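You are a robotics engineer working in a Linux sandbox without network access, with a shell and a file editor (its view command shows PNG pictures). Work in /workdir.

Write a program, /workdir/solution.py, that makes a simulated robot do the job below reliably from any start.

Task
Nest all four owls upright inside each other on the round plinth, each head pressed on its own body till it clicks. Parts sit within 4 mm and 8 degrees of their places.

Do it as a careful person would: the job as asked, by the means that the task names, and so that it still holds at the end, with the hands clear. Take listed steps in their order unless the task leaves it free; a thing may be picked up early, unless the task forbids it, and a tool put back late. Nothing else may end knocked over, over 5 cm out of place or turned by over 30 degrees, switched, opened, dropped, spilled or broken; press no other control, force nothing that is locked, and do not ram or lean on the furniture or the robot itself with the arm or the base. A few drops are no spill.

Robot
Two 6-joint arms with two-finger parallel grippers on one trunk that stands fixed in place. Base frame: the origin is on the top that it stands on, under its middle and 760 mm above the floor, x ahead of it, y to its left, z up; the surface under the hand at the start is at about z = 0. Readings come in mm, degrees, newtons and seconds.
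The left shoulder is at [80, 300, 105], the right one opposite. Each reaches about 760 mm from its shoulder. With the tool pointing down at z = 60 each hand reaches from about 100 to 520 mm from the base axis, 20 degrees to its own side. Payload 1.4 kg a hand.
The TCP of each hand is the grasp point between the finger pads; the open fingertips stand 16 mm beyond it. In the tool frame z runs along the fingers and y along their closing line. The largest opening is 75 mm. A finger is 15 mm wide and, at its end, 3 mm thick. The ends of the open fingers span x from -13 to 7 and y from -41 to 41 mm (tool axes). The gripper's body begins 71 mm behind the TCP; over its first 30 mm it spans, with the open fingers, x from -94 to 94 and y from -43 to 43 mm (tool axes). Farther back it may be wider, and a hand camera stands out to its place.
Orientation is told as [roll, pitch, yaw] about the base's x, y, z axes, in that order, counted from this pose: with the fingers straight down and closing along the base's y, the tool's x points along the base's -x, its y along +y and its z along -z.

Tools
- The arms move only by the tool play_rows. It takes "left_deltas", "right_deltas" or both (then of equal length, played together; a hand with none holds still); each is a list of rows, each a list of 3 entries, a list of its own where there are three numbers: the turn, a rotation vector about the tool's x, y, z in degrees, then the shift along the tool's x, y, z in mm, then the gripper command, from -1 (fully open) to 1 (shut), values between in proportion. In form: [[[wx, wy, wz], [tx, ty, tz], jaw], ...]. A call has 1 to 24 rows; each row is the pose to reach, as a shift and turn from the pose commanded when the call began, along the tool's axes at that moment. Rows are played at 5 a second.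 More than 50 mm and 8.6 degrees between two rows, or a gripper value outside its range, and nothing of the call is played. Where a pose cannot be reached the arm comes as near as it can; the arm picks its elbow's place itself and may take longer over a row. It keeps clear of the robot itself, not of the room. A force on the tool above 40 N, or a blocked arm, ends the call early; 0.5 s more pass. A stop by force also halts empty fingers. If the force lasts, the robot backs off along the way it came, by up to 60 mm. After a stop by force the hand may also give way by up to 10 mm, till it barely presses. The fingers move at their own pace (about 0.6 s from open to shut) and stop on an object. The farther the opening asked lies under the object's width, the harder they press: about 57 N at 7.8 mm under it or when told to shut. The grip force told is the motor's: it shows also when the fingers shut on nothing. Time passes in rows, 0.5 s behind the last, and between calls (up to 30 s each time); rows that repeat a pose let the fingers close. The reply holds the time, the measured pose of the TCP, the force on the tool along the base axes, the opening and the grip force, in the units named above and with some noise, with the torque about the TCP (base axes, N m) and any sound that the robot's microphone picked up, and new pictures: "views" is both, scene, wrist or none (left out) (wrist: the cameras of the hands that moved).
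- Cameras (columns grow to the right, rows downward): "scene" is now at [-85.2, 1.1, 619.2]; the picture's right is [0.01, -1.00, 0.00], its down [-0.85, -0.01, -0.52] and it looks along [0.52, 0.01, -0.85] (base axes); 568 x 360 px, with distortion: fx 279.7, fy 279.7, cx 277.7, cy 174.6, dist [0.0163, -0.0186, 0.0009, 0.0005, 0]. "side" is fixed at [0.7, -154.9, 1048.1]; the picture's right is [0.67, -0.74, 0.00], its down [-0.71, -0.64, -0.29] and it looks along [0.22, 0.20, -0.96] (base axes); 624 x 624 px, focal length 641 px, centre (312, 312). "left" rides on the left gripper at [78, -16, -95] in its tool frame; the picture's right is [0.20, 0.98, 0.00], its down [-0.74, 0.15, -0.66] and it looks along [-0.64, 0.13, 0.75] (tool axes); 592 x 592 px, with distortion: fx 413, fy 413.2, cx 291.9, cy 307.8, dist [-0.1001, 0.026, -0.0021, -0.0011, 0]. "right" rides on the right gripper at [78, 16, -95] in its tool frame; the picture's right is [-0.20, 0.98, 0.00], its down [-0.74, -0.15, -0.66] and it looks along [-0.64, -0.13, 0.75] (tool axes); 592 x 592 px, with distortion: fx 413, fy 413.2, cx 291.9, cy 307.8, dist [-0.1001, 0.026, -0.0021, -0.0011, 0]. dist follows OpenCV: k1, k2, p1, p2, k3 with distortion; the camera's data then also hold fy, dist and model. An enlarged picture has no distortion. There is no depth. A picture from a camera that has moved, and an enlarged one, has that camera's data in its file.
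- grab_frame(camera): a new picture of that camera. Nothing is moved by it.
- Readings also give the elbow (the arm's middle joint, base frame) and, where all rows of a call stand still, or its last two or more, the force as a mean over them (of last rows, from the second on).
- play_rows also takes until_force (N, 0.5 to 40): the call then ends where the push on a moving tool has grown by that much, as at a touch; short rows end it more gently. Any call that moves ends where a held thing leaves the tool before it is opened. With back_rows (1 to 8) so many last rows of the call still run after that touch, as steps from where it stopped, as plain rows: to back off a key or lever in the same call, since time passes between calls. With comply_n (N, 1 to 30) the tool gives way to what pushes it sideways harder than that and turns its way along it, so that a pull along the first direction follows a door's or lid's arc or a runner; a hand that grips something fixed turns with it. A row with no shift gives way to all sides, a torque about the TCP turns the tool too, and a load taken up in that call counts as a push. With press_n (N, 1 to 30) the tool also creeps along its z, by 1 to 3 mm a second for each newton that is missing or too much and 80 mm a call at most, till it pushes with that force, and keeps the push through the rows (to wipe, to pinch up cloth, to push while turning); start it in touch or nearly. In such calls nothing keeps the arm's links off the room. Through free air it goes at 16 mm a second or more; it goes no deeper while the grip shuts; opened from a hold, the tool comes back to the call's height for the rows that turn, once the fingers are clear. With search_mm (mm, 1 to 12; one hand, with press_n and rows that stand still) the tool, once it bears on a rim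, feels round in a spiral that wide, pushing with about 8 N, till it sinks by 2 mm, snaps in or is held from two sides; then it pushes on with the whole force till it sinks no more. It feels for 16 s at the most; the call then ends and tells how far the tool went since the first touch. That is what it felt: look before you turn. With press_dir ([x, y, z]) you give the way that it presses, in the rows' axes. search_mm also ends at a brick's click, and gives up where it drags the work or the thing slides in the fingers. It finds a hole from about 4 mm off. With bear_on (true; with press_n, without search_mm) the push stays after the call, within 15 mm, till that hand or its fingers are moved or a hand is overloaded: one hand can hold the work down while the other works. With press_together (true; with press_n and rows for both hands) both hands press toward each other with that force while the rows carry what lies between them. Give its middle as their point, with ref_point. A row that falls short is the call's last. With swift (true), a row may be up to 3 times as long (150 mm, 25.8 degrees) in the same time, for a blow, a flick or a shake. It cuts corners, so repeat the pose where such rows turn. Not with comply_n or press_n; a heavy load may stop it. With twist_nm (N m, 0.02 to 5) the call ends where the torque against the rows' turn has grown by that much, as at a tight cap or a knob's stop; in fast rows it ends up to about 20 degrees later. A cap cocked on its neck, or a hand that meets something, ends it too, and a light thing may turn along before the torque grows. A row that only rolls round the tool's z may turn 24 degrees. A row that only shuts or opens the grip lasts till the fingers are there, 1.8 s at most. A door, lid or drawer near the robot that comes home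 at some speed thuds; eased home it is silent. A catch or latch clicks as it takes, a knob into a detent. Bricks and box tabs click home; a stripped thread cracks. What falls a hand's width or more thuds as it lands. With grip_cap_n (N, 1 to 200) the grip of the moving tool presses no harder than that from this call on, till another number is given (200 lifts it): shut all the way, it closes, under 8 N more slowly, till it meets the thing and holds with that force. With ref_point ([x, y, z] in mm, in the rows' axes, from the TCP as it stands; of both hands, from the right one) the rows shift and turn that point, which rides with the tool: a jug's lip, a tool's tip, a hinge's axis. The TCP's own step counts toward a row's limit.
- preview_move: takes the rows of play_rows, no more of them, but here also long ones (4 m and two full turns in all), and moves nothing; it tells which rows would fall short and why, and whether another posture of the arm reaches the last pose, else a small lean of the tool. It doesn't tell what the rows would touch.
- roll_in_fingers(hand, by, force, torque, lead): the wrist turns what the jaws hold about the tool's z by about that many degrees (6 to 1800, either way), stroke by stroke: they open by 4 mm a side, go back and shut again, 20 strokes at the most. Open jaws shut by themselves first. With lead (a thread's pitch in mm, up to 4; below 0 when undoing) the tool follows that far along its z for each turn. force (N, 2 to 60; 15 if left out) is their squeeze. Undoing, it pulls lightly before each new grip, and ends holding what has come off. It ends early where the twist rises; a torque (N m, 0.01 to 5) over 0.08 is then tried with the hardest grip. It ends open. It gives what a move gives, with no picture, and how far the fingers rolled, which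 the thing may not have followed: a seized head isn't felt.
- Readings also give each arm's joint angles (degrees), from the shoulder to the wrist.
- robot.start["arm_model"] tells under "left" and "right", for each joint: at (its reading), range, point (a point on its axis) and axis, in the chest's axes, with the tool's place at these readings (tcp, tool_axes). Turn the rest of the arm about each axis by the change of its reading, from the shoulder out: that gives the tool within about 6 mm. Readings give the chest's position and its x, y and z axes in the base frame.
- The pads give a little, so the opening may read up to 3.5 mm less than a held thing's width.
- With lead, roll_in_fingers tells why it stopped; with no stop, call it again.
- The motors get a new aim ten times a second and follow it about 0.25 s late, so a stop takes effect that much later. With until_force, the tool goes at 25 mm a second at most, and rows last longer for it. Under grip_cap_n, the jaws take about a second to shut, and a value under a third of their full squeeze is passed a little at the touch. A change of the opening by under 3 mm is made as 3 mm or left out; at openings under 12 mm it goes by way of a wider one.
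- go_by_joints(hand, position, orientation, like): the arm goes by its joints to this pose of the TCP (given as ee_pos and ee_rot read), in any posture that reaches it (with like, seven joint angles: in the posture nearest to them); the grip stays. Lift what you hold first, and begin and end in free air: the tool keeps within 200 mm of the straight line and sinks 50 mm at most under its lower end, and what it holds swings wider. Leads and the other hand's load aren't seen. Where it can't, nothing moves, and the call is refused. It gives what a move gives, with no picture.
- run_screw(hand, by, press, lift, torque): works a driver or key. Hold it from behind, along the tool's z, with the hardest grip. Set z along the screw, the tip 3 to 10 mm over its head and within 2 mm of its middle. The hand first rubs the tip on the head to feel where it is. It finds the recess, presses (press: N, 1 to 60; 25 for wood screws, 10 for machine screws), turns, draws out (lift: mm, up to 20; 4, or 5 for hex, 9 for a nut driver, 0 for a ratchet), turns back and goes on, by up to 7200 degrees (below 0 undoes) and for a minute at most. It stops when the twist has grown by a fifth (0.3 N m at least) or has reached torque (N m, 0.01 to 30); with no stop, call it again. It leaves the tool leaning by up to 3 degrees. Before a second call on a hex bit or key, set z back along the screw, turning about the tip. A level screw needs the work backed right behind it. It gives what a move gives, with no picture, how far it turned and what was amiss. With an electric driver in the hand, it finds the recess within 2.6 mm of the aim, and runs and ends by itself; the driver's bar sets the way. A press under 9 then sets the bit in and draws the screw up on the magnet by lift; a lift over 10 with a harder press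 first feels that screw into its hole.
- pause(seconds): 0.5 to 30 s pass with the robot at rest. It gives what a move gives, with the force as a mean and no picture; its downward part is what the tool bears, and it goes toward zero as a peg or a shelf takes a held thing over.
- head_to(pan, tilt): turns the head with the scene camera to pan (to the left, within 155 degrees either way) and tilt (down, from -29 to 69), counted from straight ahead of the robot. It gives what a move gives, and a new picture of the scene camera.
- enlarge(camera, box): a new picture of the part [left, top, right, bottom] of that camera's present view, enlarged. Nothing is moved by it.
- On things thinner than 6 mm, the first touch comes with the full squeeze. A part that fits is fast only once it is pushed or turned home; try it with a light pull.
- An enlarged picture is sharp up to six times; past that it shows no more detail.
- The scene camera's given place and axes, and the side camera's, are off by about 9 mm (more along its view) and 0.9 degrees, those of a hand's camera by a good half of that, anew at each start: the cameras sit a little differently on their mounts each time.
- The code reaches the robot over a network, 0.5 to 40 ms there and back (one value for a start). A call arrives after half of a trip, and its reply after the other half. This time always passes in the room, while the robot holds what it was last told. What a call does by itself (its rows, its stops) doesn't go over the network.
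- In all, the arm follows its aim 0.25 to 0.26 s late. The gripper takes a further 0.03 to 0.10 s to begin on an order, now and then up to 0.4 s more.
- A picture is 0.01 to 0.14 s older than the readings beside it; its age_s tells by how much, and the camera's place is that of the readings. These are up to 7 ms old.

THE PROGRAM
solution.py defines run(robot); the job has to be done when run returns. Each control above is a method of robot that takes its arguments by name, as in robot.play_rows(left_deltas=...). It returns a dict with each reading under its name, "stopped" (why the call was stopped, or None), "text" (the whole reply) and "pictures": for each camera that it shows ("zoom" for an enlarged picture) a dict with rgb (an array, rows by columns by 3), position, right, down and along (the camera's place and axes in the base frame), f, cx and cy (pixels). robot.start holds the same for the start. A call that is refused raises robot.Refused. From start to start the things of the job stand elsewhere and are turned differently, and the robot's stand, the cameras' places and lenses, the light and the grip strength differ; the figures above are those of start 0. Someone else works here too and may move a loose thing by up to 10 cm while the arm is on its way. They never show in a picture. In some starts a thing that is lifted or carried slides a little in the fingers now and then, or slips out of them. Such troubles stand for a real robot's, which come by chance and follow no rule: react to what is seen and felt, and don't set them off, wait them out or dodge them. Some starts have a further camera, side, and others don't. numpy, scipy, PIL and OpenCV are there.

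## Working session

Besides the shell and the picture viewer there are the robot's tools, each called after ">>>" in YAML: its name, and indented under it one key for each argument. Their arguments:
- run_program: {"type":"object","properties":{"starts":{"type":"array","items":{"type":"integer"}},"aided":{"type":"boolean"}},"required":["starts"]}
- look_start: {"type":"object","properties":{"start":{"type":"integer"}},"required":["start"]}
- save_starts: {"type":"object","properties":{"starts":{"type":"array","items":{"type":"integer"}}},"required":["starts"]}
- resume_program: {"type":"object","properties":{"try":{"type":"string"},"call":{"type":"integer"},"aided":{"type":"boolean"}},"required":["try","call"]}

Start 0 reads:
clock: 0.0
left_ee_pos: [397.3, 295.1, 123.1]
left_ee_rot: [-0.5, 0.8, 0.0]
left_wrist_force: [0.7, -1.5, -0.2]
left_wrist_torque: [0.02, 0.01, 0.01]
left_opening: 75.2
left_grasp_force: 0.0
left_joint angles: [0.5, 25.4, 0.0, 74.0, 81.4, 89.5, 0.5]
left_elbow: [193.0, 299.0, 344.0]
right_ee_pos: [399.2, -296.6, 126.0]
right_ee_rot: [0.1, 1.2, 0.2]
right_wrist_force: [0.0, -0.7, 0.3]
right_wrist_torque: [0.01, 0.02, 0.01]
right_opening: 75.2
right_grasp_force: 0.1
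right_joint angles: [0.5, 26.3, 0.0, 72.0, 82.8, 89.9, 0.3]
right_elbow: [197.1, -299.1, 342.0]
chest position: [0.1, -0.0, 105.0]
chest axes: [[1.0, 0.0, 0.0], [0.0, 1.0, 0.0], [0.0, 0.0, 1.0]]
head pan, tilt: [0.8, 58.7]
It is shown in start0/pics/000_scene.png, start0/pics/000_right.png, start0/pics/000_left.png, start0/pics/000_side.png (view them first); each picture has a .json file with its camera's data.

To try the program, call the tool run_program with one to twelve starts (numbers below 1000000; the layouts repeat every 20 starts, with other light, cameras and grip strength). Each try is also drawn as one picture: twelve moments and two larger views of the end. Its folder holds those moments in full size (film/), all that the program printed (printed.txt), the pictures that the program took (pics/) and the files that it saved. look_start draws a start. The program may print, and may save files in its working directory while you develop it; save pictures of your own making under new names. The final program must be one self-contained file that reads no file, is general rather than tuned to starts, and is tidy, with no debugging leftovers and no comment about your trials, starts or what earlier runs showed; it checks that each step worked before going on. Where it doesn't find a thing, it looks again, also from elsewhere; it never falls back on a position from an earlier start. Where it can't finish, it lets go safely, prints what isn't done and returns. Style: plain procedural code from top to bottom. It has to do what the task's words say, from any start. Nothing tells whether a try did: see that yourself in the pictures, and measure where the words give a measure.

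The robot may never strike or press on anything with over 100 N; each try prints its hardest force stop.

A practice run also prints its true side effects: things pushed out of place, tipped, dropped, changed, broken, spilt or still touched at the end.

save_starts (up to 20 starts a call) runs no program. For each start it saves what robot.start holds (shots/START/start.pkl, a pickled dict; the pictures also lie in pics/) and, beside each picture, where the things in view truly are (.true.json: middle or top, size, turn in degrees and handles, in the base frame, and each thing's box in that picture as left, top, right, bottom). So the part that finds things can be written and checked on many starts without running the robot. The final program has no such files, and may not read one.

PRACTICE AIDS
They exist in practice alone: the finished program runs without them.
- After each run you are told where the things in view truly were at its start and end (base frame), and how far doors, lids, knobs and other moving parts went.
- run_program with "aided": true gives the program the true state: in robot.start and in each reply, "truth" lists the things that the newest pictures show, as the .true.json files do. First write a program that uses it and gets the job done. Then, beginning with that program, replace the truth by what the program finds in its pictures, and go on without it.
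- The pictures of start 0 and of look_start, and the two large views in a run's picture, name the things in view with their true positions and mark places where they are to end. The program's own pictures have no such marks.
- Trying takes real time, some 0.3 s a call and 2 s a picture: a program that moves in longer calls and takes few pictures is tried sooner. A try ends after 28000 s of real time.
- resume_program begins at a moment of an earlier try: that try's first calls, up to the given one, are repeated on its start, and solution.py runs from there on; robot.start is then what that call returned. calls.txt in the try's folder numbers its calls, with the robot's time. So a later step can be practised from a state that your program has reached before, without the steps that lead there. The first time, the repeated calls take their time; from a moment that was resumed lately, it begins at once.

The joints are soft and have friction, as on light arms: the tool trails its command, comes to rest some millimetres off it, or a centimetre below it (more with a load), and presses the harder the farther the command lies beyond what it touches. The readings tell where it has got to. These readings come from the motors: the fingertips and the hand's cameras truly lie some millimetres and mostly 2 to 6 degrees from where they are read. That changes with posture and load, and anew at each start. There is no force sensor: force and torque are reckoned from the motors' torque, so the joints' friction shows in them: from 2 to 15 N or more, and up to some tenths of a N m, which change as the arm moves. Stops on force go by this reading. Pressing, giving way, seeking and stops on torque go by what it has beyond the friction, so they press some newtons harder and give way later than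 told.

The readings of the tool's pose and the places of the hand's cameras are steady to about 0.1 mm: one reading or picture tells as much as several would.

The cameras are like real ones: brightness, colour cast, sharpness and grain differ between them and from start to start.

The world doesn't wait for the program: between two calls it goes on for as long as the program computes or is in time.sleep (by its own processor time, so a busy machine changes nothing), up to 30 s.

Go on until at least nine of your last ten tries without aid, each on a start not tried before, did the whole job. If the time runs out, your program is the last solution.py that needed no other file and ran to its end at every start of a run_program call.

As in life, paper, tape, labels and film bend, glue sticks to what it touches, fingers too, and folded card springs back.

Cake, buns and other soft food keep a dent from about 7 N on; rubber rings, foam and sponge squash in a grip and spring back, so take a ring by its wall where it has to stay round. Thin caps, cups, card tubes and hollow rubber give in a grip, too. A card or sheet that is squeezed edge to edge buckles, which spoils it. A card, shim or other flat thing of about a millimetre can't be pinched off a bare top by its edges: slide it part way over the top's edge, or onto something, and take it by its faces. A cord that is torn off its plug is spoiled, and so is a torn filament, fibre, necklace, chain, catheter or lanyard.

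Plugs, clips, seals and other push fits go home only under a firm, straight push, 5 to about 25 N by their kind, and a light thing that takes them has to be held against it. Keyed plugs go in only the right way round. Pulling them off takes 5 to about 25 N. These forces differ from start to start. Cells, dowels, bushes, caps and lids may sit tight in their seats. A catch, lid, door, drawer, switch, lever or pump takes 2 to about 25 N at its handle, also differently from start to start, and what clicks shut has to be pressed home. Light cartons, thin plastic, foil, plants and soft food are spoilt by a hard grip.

```bash
cd /workdir; ls -laR . | head -50; nproc; free -g; python3 -c "import numpy, scipy, cv2, PIL; print(numpy.__version__, scipy.__version__, cv2.__version__, PIL.__version__)"; python3 --version; pip list 2>/dev/null
```

```text
.:
total 16
drwxr-xr-x  4 agent agent 4096 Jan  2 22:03 .
drwxr-xr-x 22 root  root  4096 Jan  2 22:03 ..
drwxr-xr-x  2 agent agent 4096 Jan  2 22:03 pics
drwxr-xr-x  3 agent agent 4096 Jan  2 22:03 start0

./pics:
total 8
drwxr-xr-x 2 agent agent 4096 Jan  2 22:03 .
drwxr-xr-x 4 agent agent 4096 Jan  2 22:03 ..

./start0:
total 12
drwxr-xr-x 3 agent agent 4096 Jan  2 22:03 .
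drwxr-xr-x 4 agent agent 4096 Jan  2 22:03 ..
drwxr-xr-x 2 agent agent 4096 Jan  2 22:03 pics

./start0/pics:
total 1632
drwxr-xr-x 2 agent agent   4096 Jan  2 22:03 .
drwxr-xr-x 3 agent agent   4096 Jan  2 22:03 ..
-rw-r--r-- 1 agent agent    275 Jan  1  1970 000_left.json
-rw-r--r-- 1 agent agent 373900 Jan  1  1970 000_left.png
-rw-r--r-- 1 agent agent    277 Jan  1  1970 000_right.json
-rw-r--r-- 1 agent agent 359435 Jan  1  1970 000_right.png
-rw-r--r-- 1 agent agent    268 Jan  1  1970 000_scene.json
-rw-r--r-- 1 agent agent 304635 Jan  1  1970 000_scene.png
-rw-r--r-- 1 agent agent    195 Jan  1  1970 000_side.json
-rw-r--r-- 1 agent agent 600189 Jan  1  1970 000_side.png
2
               total        used        free      shared  buff/cache   available
Mem:               3           0           3           0           0           3
Swap:              0           0           0
2.3.5 1.16.1 4.12.0 12.3.0
Python 3.13.15
```

View /workdir/start0/pics/000_scene.png

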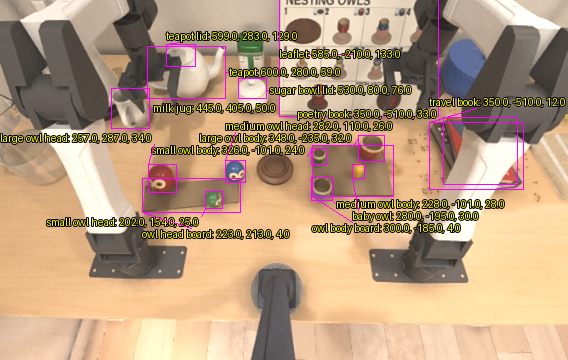

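View /workdir/start0/pics/000_side.png

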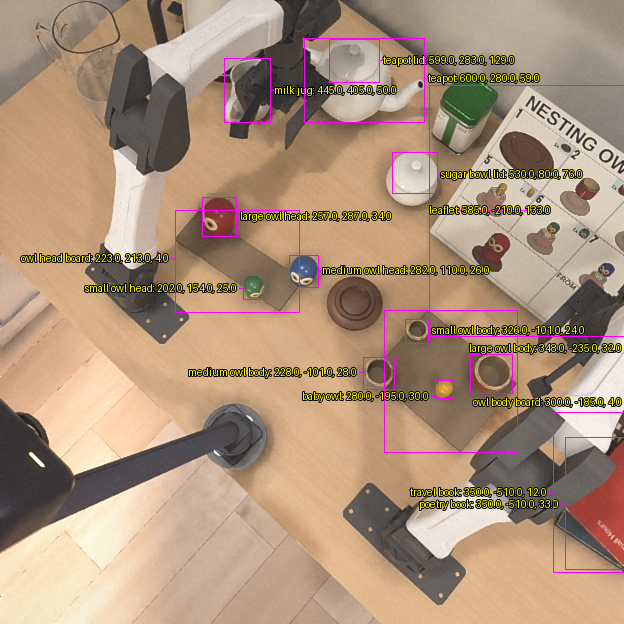

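View /workdir/start0/pics/000_left.png

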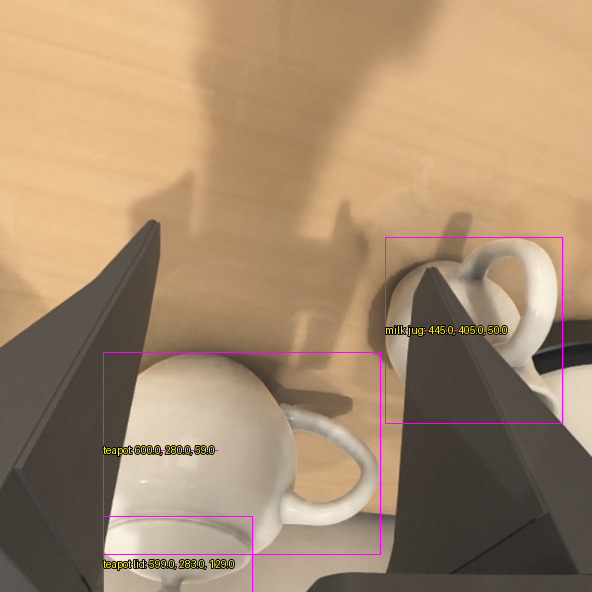

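View /workdir/start0/pics/000_right.png

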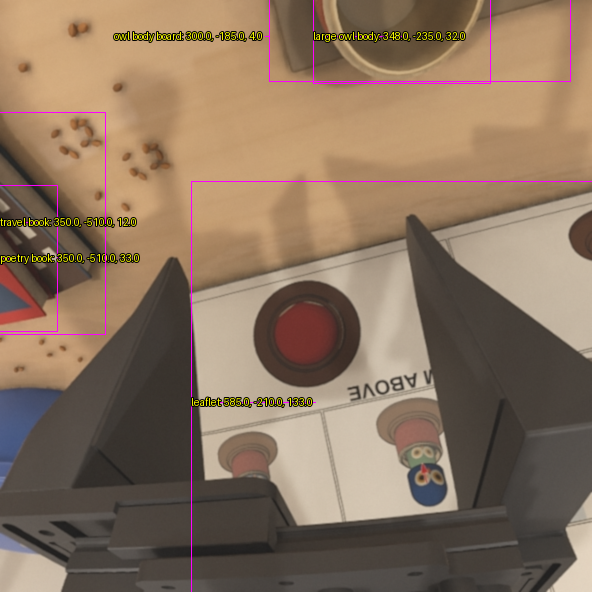

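>>> save_starts:
  starts: [0,1,2,3,4,5,6,7,8,9,10,11,12,13,14,15,16,17,18,19]

```text
shots/0: start.pkl, pics/000_scene.true.json, pics/000_right.true.json, pics/000_left.true.json, pics/000_side.true.json
shots/1: start.pkl, pics/000_scene.true.json, pics/000_right.true.json, pics/000_left.true.json, pics/000_side.true.json
shots/2: start.pkl, pics/000_scene.true.json, pics/000_right.true.json, pics/000_left.true.json, pics/000_side.true.json
shots/3: start.pkl, pics/000_scene.true.json, pics/000_right.true.json, pics/000_left.true.json, pics/000_side.true.json
shots/4: start.pkl, pics/000_scene.true.json, pics/000_right.true.json, pics/000_left.true.json, pics/000_side.true.json
shots/5: start.pkl, pics/000_scene.true.json, pics/000_right.true.json, pics/000_left.true.json, pics/000_side.true.json
shots/6: start.pkl, pics/000_scene.true.json, pics/000_right.true.json, pics/000_left.true.json, pics/000_side.true.json
shots/7: start.pkl, pics/000_scene.true.json, pics/000_right.true.json, pics/000_left.true.json, pics/000_side.true.json
shots/8: start.pkl, pics/000_scene.true.json, pics/000_right.true.json, pics/000_left.true.json, pics/000_side.true.json
shots/9: start.pkl, pics/000_scene.true.json, pics/000_right.true.json, pics/000_left.true.json, pics/000_side.true.json
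shots/10: start.pkl, pics/000_scene.true.json, pics/000_right.true.json, pics/000_left.true.json, pics/000_side.true.json
shots/11: start.pkl, pics/000_scene.true.json, pics/000_right.true.json, pics/000_left.true.json, pics/000_side.true.json
shots/12: start.pkl, pics/000_scene.true.json, pics/000_right.true.json, pics/000_left.true.json, pics/000_side.true.json
shots/13: start.pkl, pics/000_scene.true.json, pics/000_right.true.json, pics/000_left.true.json, pics/000_side.true.json
shots/14: start.pkl, pics/000_scene.true.json, pics/000_right.true.json, pics/000_left.true.json, pics/000_side.true.json
shots/15: start.pkl, pics/000_scene.true.json, pics/000_right.true.json, pics/000_left.true.json, pics/000_side.true.json
shots/16: start.pkl, pics/000_scene.true.json, pics/000_right.true.json, pics/000_left.true.json, pics/000_side.true.json
shots/17: start.pkl, pics/000_scene.true.json, pics/000_right.true.json, pics/000_left.true.json, pics/000_side.true.json
shots/18: start.pkl, pics/000_scene.true.json, pics/000_right.true.json, pics/000_left.true.json, pics/000_side.true.json
shots/19: start.pkl, pics/000_scene.true.json, pics/000_right.true.json, pics/000_left.true.json, pics/000_side.true.json
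```

```bash
cd /workdir; cat start0/pics/*.json; ls -R shots | head -40
```

```text
{"position": [321.3, 280.4, 219.5], "right": [-0.2019, 0.9794, -0.0055], "down": [0.7473, 0.1576, 0.6455], "along": [0.6331, 0.1262, -0.7638], "f": 413.0, "cx": 291.9, "cy": 307.8, "fy": 413.2, "dist": [-0.1001, 0.026, -0.0021, -0.0011, 0], "model": "radial", "age_s": 0.035}{"position": [323.0, -281.0, 222.9], "right": [0.2013, 0.9796, -0.0023], "down": [0.7517, -0.1529, 0.6415], "along": [0.6281, -0.1308, -0.7671], "f": 413.0, "cx": 291.9, "cy": 307.8, "fy": 413.2, "dist": [-0.1001, 0.026, -0.0021, -0.0011, 0], "model": "radial", "age_s": 0.021}{"position": [-85.2, 1.1, 619.2], "right": [0.014, -0.9999, 0.0], "down": [-0.854, -0.012, -0.5202], "along": [0.5201, 0.0073, -0.8541], "f": 279.7, "cx": 277.7, "cy": 174.6, "fy": 279.7, "dist": [0.0163, -0.0186, 0.0009, 0.0005, 0], "model": "radial", "age_s": 0.023}{"position": [0.7, -154.9, 1048.1], "right": [0.6688, -0.7434, 0.0], "down": [-0.7105, -0.6391, -0.2945], "along": [0.2189, 0.1969, -0.9557], "f": 641.4, "cx": 312.0, "cy": 312.0, "age_s": 0.023}shots:
0
1
10
11
12
13
14
15
16
17
18
19
2
3
4
5
6
7
8
9

shots/0:
pics
start.pkl

shots/0/pics:
000_left.json
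000_left.png
000_left.true.json
000_right.json
000_right.png
000_right.true.json
000_scene.json
000_scene.png
000_scene.true.json
000_side.json
000_side.png
000_side.true.json
```

```bash
cd /workdir; cat shots/0/pics/000_scene.true.json; echo; python3 -c "
import pickle
d=pickle.load(open('shots/0/start.pkl','rb'))
for k,v in d.items():
    if k=='pictures':
        for c,p in v.items(): print(c,{a:(b if a!='rgb' else b.shape) for a,b in p.items()})
    else: print(k,':',v)
"
```

```text
{"time_s": 0.0, "things": [{"name": "large owl body", "centre": [348.0, -235.0, 32.0], "size": [58.0, 57.0, 48.0], "yaw": -105.0, "tilt": 0, "foot_top_z": [8.0, 56.0], "box": [358, 135, 384, 161]}, {"name": "medium owl body", "centre": [228.0, -101.0, 28.0], "size": [47.0, 46.0, 40.0], "yaw": 88.0, "tilt": 0, "foot_top_z": [8.0, 48.0], "box": [311, 177, 332, 200]}, {"name": "small owl body", "centre": [326.0, -101.0, 24.0], "size": [36.0, 35.0, 32.0], "yaw": 38.0, "tilt": 0, "foot_top_z": [8.0, 40.0], "box": [311, 148, 326, 164]}, {"name": "baby owl", "centre": [280.0, -195.0, 30.0], "size": [25.0, 25.0, 44.0], "yaw": 149.0, "tilt": 0, "foot_top_z": [8.0, 52.0], "box": [352, 164, 364, 178]}, {"name": "large owl head", "centre": [257.0, 287.0, 34.0], "size": [58.0, 57.0, 54.0], "yaw": -105.0, "tilt": 16, "foot_top_z": [-2.0, 70.0], "box": [148, 164, 176, 192]}, {"name": "medium owl head", "centre": [282.0, 110.0, 26.0], "size": [47.0, 46.0, 44.0], "yaw": -64.0, "tilt": 12, "foot_top_z": [-2.0, 55.0], "box": [225, 160, 245, 182]}, {"name": "small owl head", "centre": [202.0, 154.0, 25.0], "size": [36.0, 35.0, 34.0], "yaw": -10.0, "tilt": 0, "foot_top_z": [8.0, 42.0], "box": [205, 191, 222, 208]}, {"name": "milk jug", "centre": [445.0, 405.0, 50.0], "size": [115.0, 75.0, 100.0], "yaw": -170.0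, "tilt": 0, "foot_top_z": [0.0, 100.0], "handles": [[392.0, 396.0, 64.0]], "box": [111, 88, 149, 128]}, {"name": "owl body board", "centre": [300.0, -185.0, 4.0], "size": [190.0, 150.0, 8.0], "yaw": -90.0, "tilt": 0, "foot_top_z": [0.0, 8.0], "box": [312, 145, 393, 196]}, {"name": "teapot lid", "centre": [599.0, 283.0, 129.0], "size": [86.0, 86.0, 40.0], "yaw": 110.0, "tilt": 0, "foot_top_z": [109.0, 149.0], "handles": [[599.0, 283.0, 145.0]], "box": [166, 44, 195, 66]}, {"name": "leaflet", "centre": [585.0, -210.0, 133.0], "size": [420.0, 193.0, 265.0], "yaw": -90.0, "tilt": 0, "foot_top_z": [0.0, 265.0], "box": [279, -7, 438, 116]}, {"name": "teapot", "centre": [600.0, 280.0, 59.0], "size": [253.0, 140.0, 119.0], "yaw": 110.0, "tilt": 0, "foot_top_z": [0.0, 119.0], "handles": [[559.0, 394.0, 68.0]], "box": [147, 46, 225, 98]}, {"name": "owl head board", "centre": [223.0, 213.0, 4.0], "size": [230.0, 70.0, 8.0], "yaw": -83.0, "tilt": 0, "foot_top_z": [0.0, 8.0], "box": [142, 178, 240, 212]}, {"name": "poetry book", "centre": [350.0, -510.0, 33.0], "size": [125.0, 190.0, 18.0], "yaw": 85.0, "tilt": 0, "foot_top_z": [24.0, 42.0], "box": [443, 117, 517, 184]}, {"name": "travel book", "centre": [350.0, -510.0, 12.0], "size": [140.0, 210.0, 24.0], "yaw": 98.0, "tilt": 0, "foot_top_z": [0.0, 24.0], "box": [429, 122, 523, 189]}, {"name": "sugar bowl lid", "centre": [530.0, 80.0, 76.0], "size": [78.0, 78.0, 36.0], "yaw": 90.0, "tilt": 0, "foot_top_z": [58.0, 94.0], "handles": [[530.0, 80.0, 90.0]], "box": [238, 78, 266, 98]}]}
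stopped : None
text : clock: 0.0
left_ee_pos: [397.3, 295.1, 123.1]
left_ee_rot: [-0.5, 0.8, 0.0]
left_wrist_force: [0.7, -1.5, -0.2]
left_wrist_torque: [0.02, 0.01, 0.01]
left_opening: 75.2
left_grasp_force: 0.0
left_joint angles: [0.5, 25.4, 0.0, 74.0, 81.4, 89.5, 0.5]
left_elbow: [193.0, 299.0, 344.0]
right_ee_pos: [399.2, -296.6, 126.0]
right_ee_rot: [0.1, 1.2, 0.2]
right_wrist_force: [0.0, -0.7, 0.3]
right_wrist_torque: [0.01, 0.02, 0.01]
right_opening: 75.2
right_grasp_force: 0.1
right_joint angles: [0.5, 26.3, 0.0, 72.0, 82.8, 89.9, 0.3]
right_elbow: [197.1, -299.1, 342.0]
chest position: [0.1, -0.0, 105.0]
chest axes: [[1.0, 0.0, 0.0], [0.0, 1.0, 0.0], [0.0, 0.0, 1.0]]
head pan, tilt: [0.8, 58.7]
clock : 0.0
left_ee_pos : [397.3, 295.1, 123.1]
left_ee_rot : [-0.5, 0.8, 0.0]
left_wrist_force : [0.7, -1.5, -0.2]
left_wrist_torque : [0.02, 0.01, 0.01]
left_opening : 75.2
left_grasp_force : 0.0
left_joint angles : [0.5, 25.4, 0.0, 74.0, 81.4, 89.5, 0.5]
left_elbow : [193.0, 299.0, 344.0]
right_ee_pos : [399.2, -296.6, 126.0]
right_ee_rot : [0.1, 1.2, 0.2]
right_wrist_force : [0.0, -0.7, 0.3]
right_wrist_torque : [0.01, 0.02, 0.01]
right_opening : 75.2
right_grasp_force : 0.1
right_joint angles : [0.5, 26.3, 0.0, 72.0, 82.8, 89.9, 0.3]
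right_elbow : [197.1, -299.1, 342.0]
chest position : [0.1, -0.0, 105.0]
chest axes : [[1.0, 0.0, 0.0], [0.0, 1.0, 0.0], [0.0, 0.0, 1.0]]
head pan, tilt : [0.8, 58.7]
scene {'position': array([-85.2,   1.1, 619.2]), 'right': array([ 0.014 , -0.9999,  0.    ]), 'down': array([-0.854 , -0.012 , -0.5202]), 'along': array([ 0.5201,  0.0073, -0.8541]), 'f': 279.7, 'cx': 277.7, 'cy': 174.6, 'fy': 279.7, 'dist': array([ 0.0163, -0.0186,  0.0009,  0.0005,  0.    ]), 'model': 'radial', 'age_s': 0.023, 'rgb': (360, 568, 3)}
right {'position': array([ 323. , -281. ,  222.9]), 'right': array([ 0.2013,  0.9796, -0.0023]), 'down': array([ 0.7517, -0.1529,  0.6415]), 'along': array([ 0.6281, -0.1308, -0.7671]), 'f': 413.0, 'cx': 291.9, 'cy': 307.8, 'fy': 413.2, 'dist': array([-0.1001,  0.026 , -0.0021, -0.0011,  0.    ]), 'model': 'radial', 'age_s': 0.021, 'rgb': (592, 592, 3)}
left {'position': array([321.3, 280.4, 219.5]), 'right': array([-0.2019,  0.9794, -0.0055]), 'down': array([0.7473, 0.1576, 0.6455]), 'along': array([ 0.6331,  0.1262, -0.7638]), 'f': 413.0, 'cx': 291.9, 'cy': 307.8, 'fy': 413.2, 'dist': array([-0.1001,  0.026 , -0.0021, -0.0011,  0.    ]), 'model': 'radial', 'age_s': 0.035, 'rgb': (592, 592, 3)}
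side {'position': array([ 7.0000e-01, -1.5490e+02,  1.0481e+03]), 'right': array([ 0.6688, -0.7434,  0.    ]), 'down': array([-0.7105, -0.6391, -0.2945]), 'along': array([ 0.2189,  0.1969, -0.9557]), 'f': 641.4, 'cx': 312.0, 'cy': 312.0, 'age_s': 0.023, 'rgb': (624, 624, 3)}
arm_model : {'left': {'at': [0.52, 25.36, 0.0, 74.01, 81.43, 89.53, 0.5], 'range': [[-148.0, 173.0], [-88.0, 118.0], [0.0, 0.0], [2.0, 175.0], [-88.0, 88.0], [2.0, 178.0], [-118.0, 118.0]], 'point': [[60.0, 300.0, -40.9], [80.0, 299.8, 0.0], [80.0, 299.8, 0.0], [193.1, 298.8, 238.6], [444.6, 296.5, 257.9], [483.0, 296.1, 183.4], [443.0, 296.2, 148.6]], 'axis': [[0.0, 0.0, -1.0], [0.0091, 1.0, 0.0], [0.0, 0.0, 0.0], [0.0091, 1.0, 0.0], [0.0091, 1.0, 0.0], [0.9999, -0.0091, -0.0139], [0.014, 0.0081, 0.9999]], 'slides': [False, False, False, False, False, False, False], 'tcp': [397.2, 295.2, 18.2], 'tool_axes': [[-0.9999, 0.0003, 0.014], [0.0002, 1.0, -0.0081], [-0.014, -0.0081, -0.9999]]}, 'right': {'at': [0.49, 26.33, 0.0, 71.99, 82.85, 89.87, 0.32], 'range': [[-148.0, 173.0], [-88.0, 118.0], [0.0, 0.0], [2.0, 175.0], [-88.0, 88.0], [2.0, 178.0], [-118.0, 118.0]], 'point': [[60.0, -300.0, -40.9], [80.0, -299.8, 0.0], [80.0, -299.8, 0.0], [197.1, -298.8, 236.6], [448.2, -296.6, 260.5], [486.2, -296.3, 185.7], [446.0, -296.6, 151.3]], 'axis': [[0.0, 0.0, 1.0], [-0.0086, 1.0, 0.0], [0.0, 0.0, 0.0], [-0.0086, 1.0, 0.0], [-0.0086, 1.0, 0.0], [-0.9998, -0.0086, 0.0205], [-0.0205, 0.0021, -0.9998]], 'slides': [False, False, False, False, False, False, False], 'tcp': [399.3, -296.5, 21.2], 'tool_axes': [[-0.9998, -0.0029, 0.0205], [-0.0029, 1.0, 0.0022], [-0.0205, 0.0021, -0.9998]]}}
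```

```bash
cd /workdir; python3 -c "
import json,glob
for s in range(20):
    t=json.load(open(f'shots/{s}/pics/000_scene.true.json'))
    print(s, type(t), len(t))
"; python3 - <<E
from PIL import Image
for k in range(2):
    W=Image.new('RGB',(568*3,360*4))
    for i in range(10):
        W.paste(Image.open(f'/workdir/shots/{k*10+i}/pics/000_scene.png'),((i%3)*568,(i//3)*360))
    W.save(f'/tmp/scenes{k}.png')
E
```

```text
0 <class 'dict'> 2
1 <class 'dict'> 2
2 <class 'dict'> 2
3 <class 'dict'> 2
4 <class 'dict'> 2
5 <class 'dict'> 2
6 <class 'dict'> 2
7 <class 'dict'> 2
8 <class 'dict'> 2
9 <class 'dict'> 2
10 <class 'dict'> 2
11 <class 'dict'> 2
12 <class 'dict'> 2
13 <class 'dict'> 2
14 <class 'dict'> 2
15 <class 'dict'> 2
16 <class 'dict'> 2
17 <class 'dict'> 2
18 <class 'dict'> 2
19 <class 'dict'> 2
```

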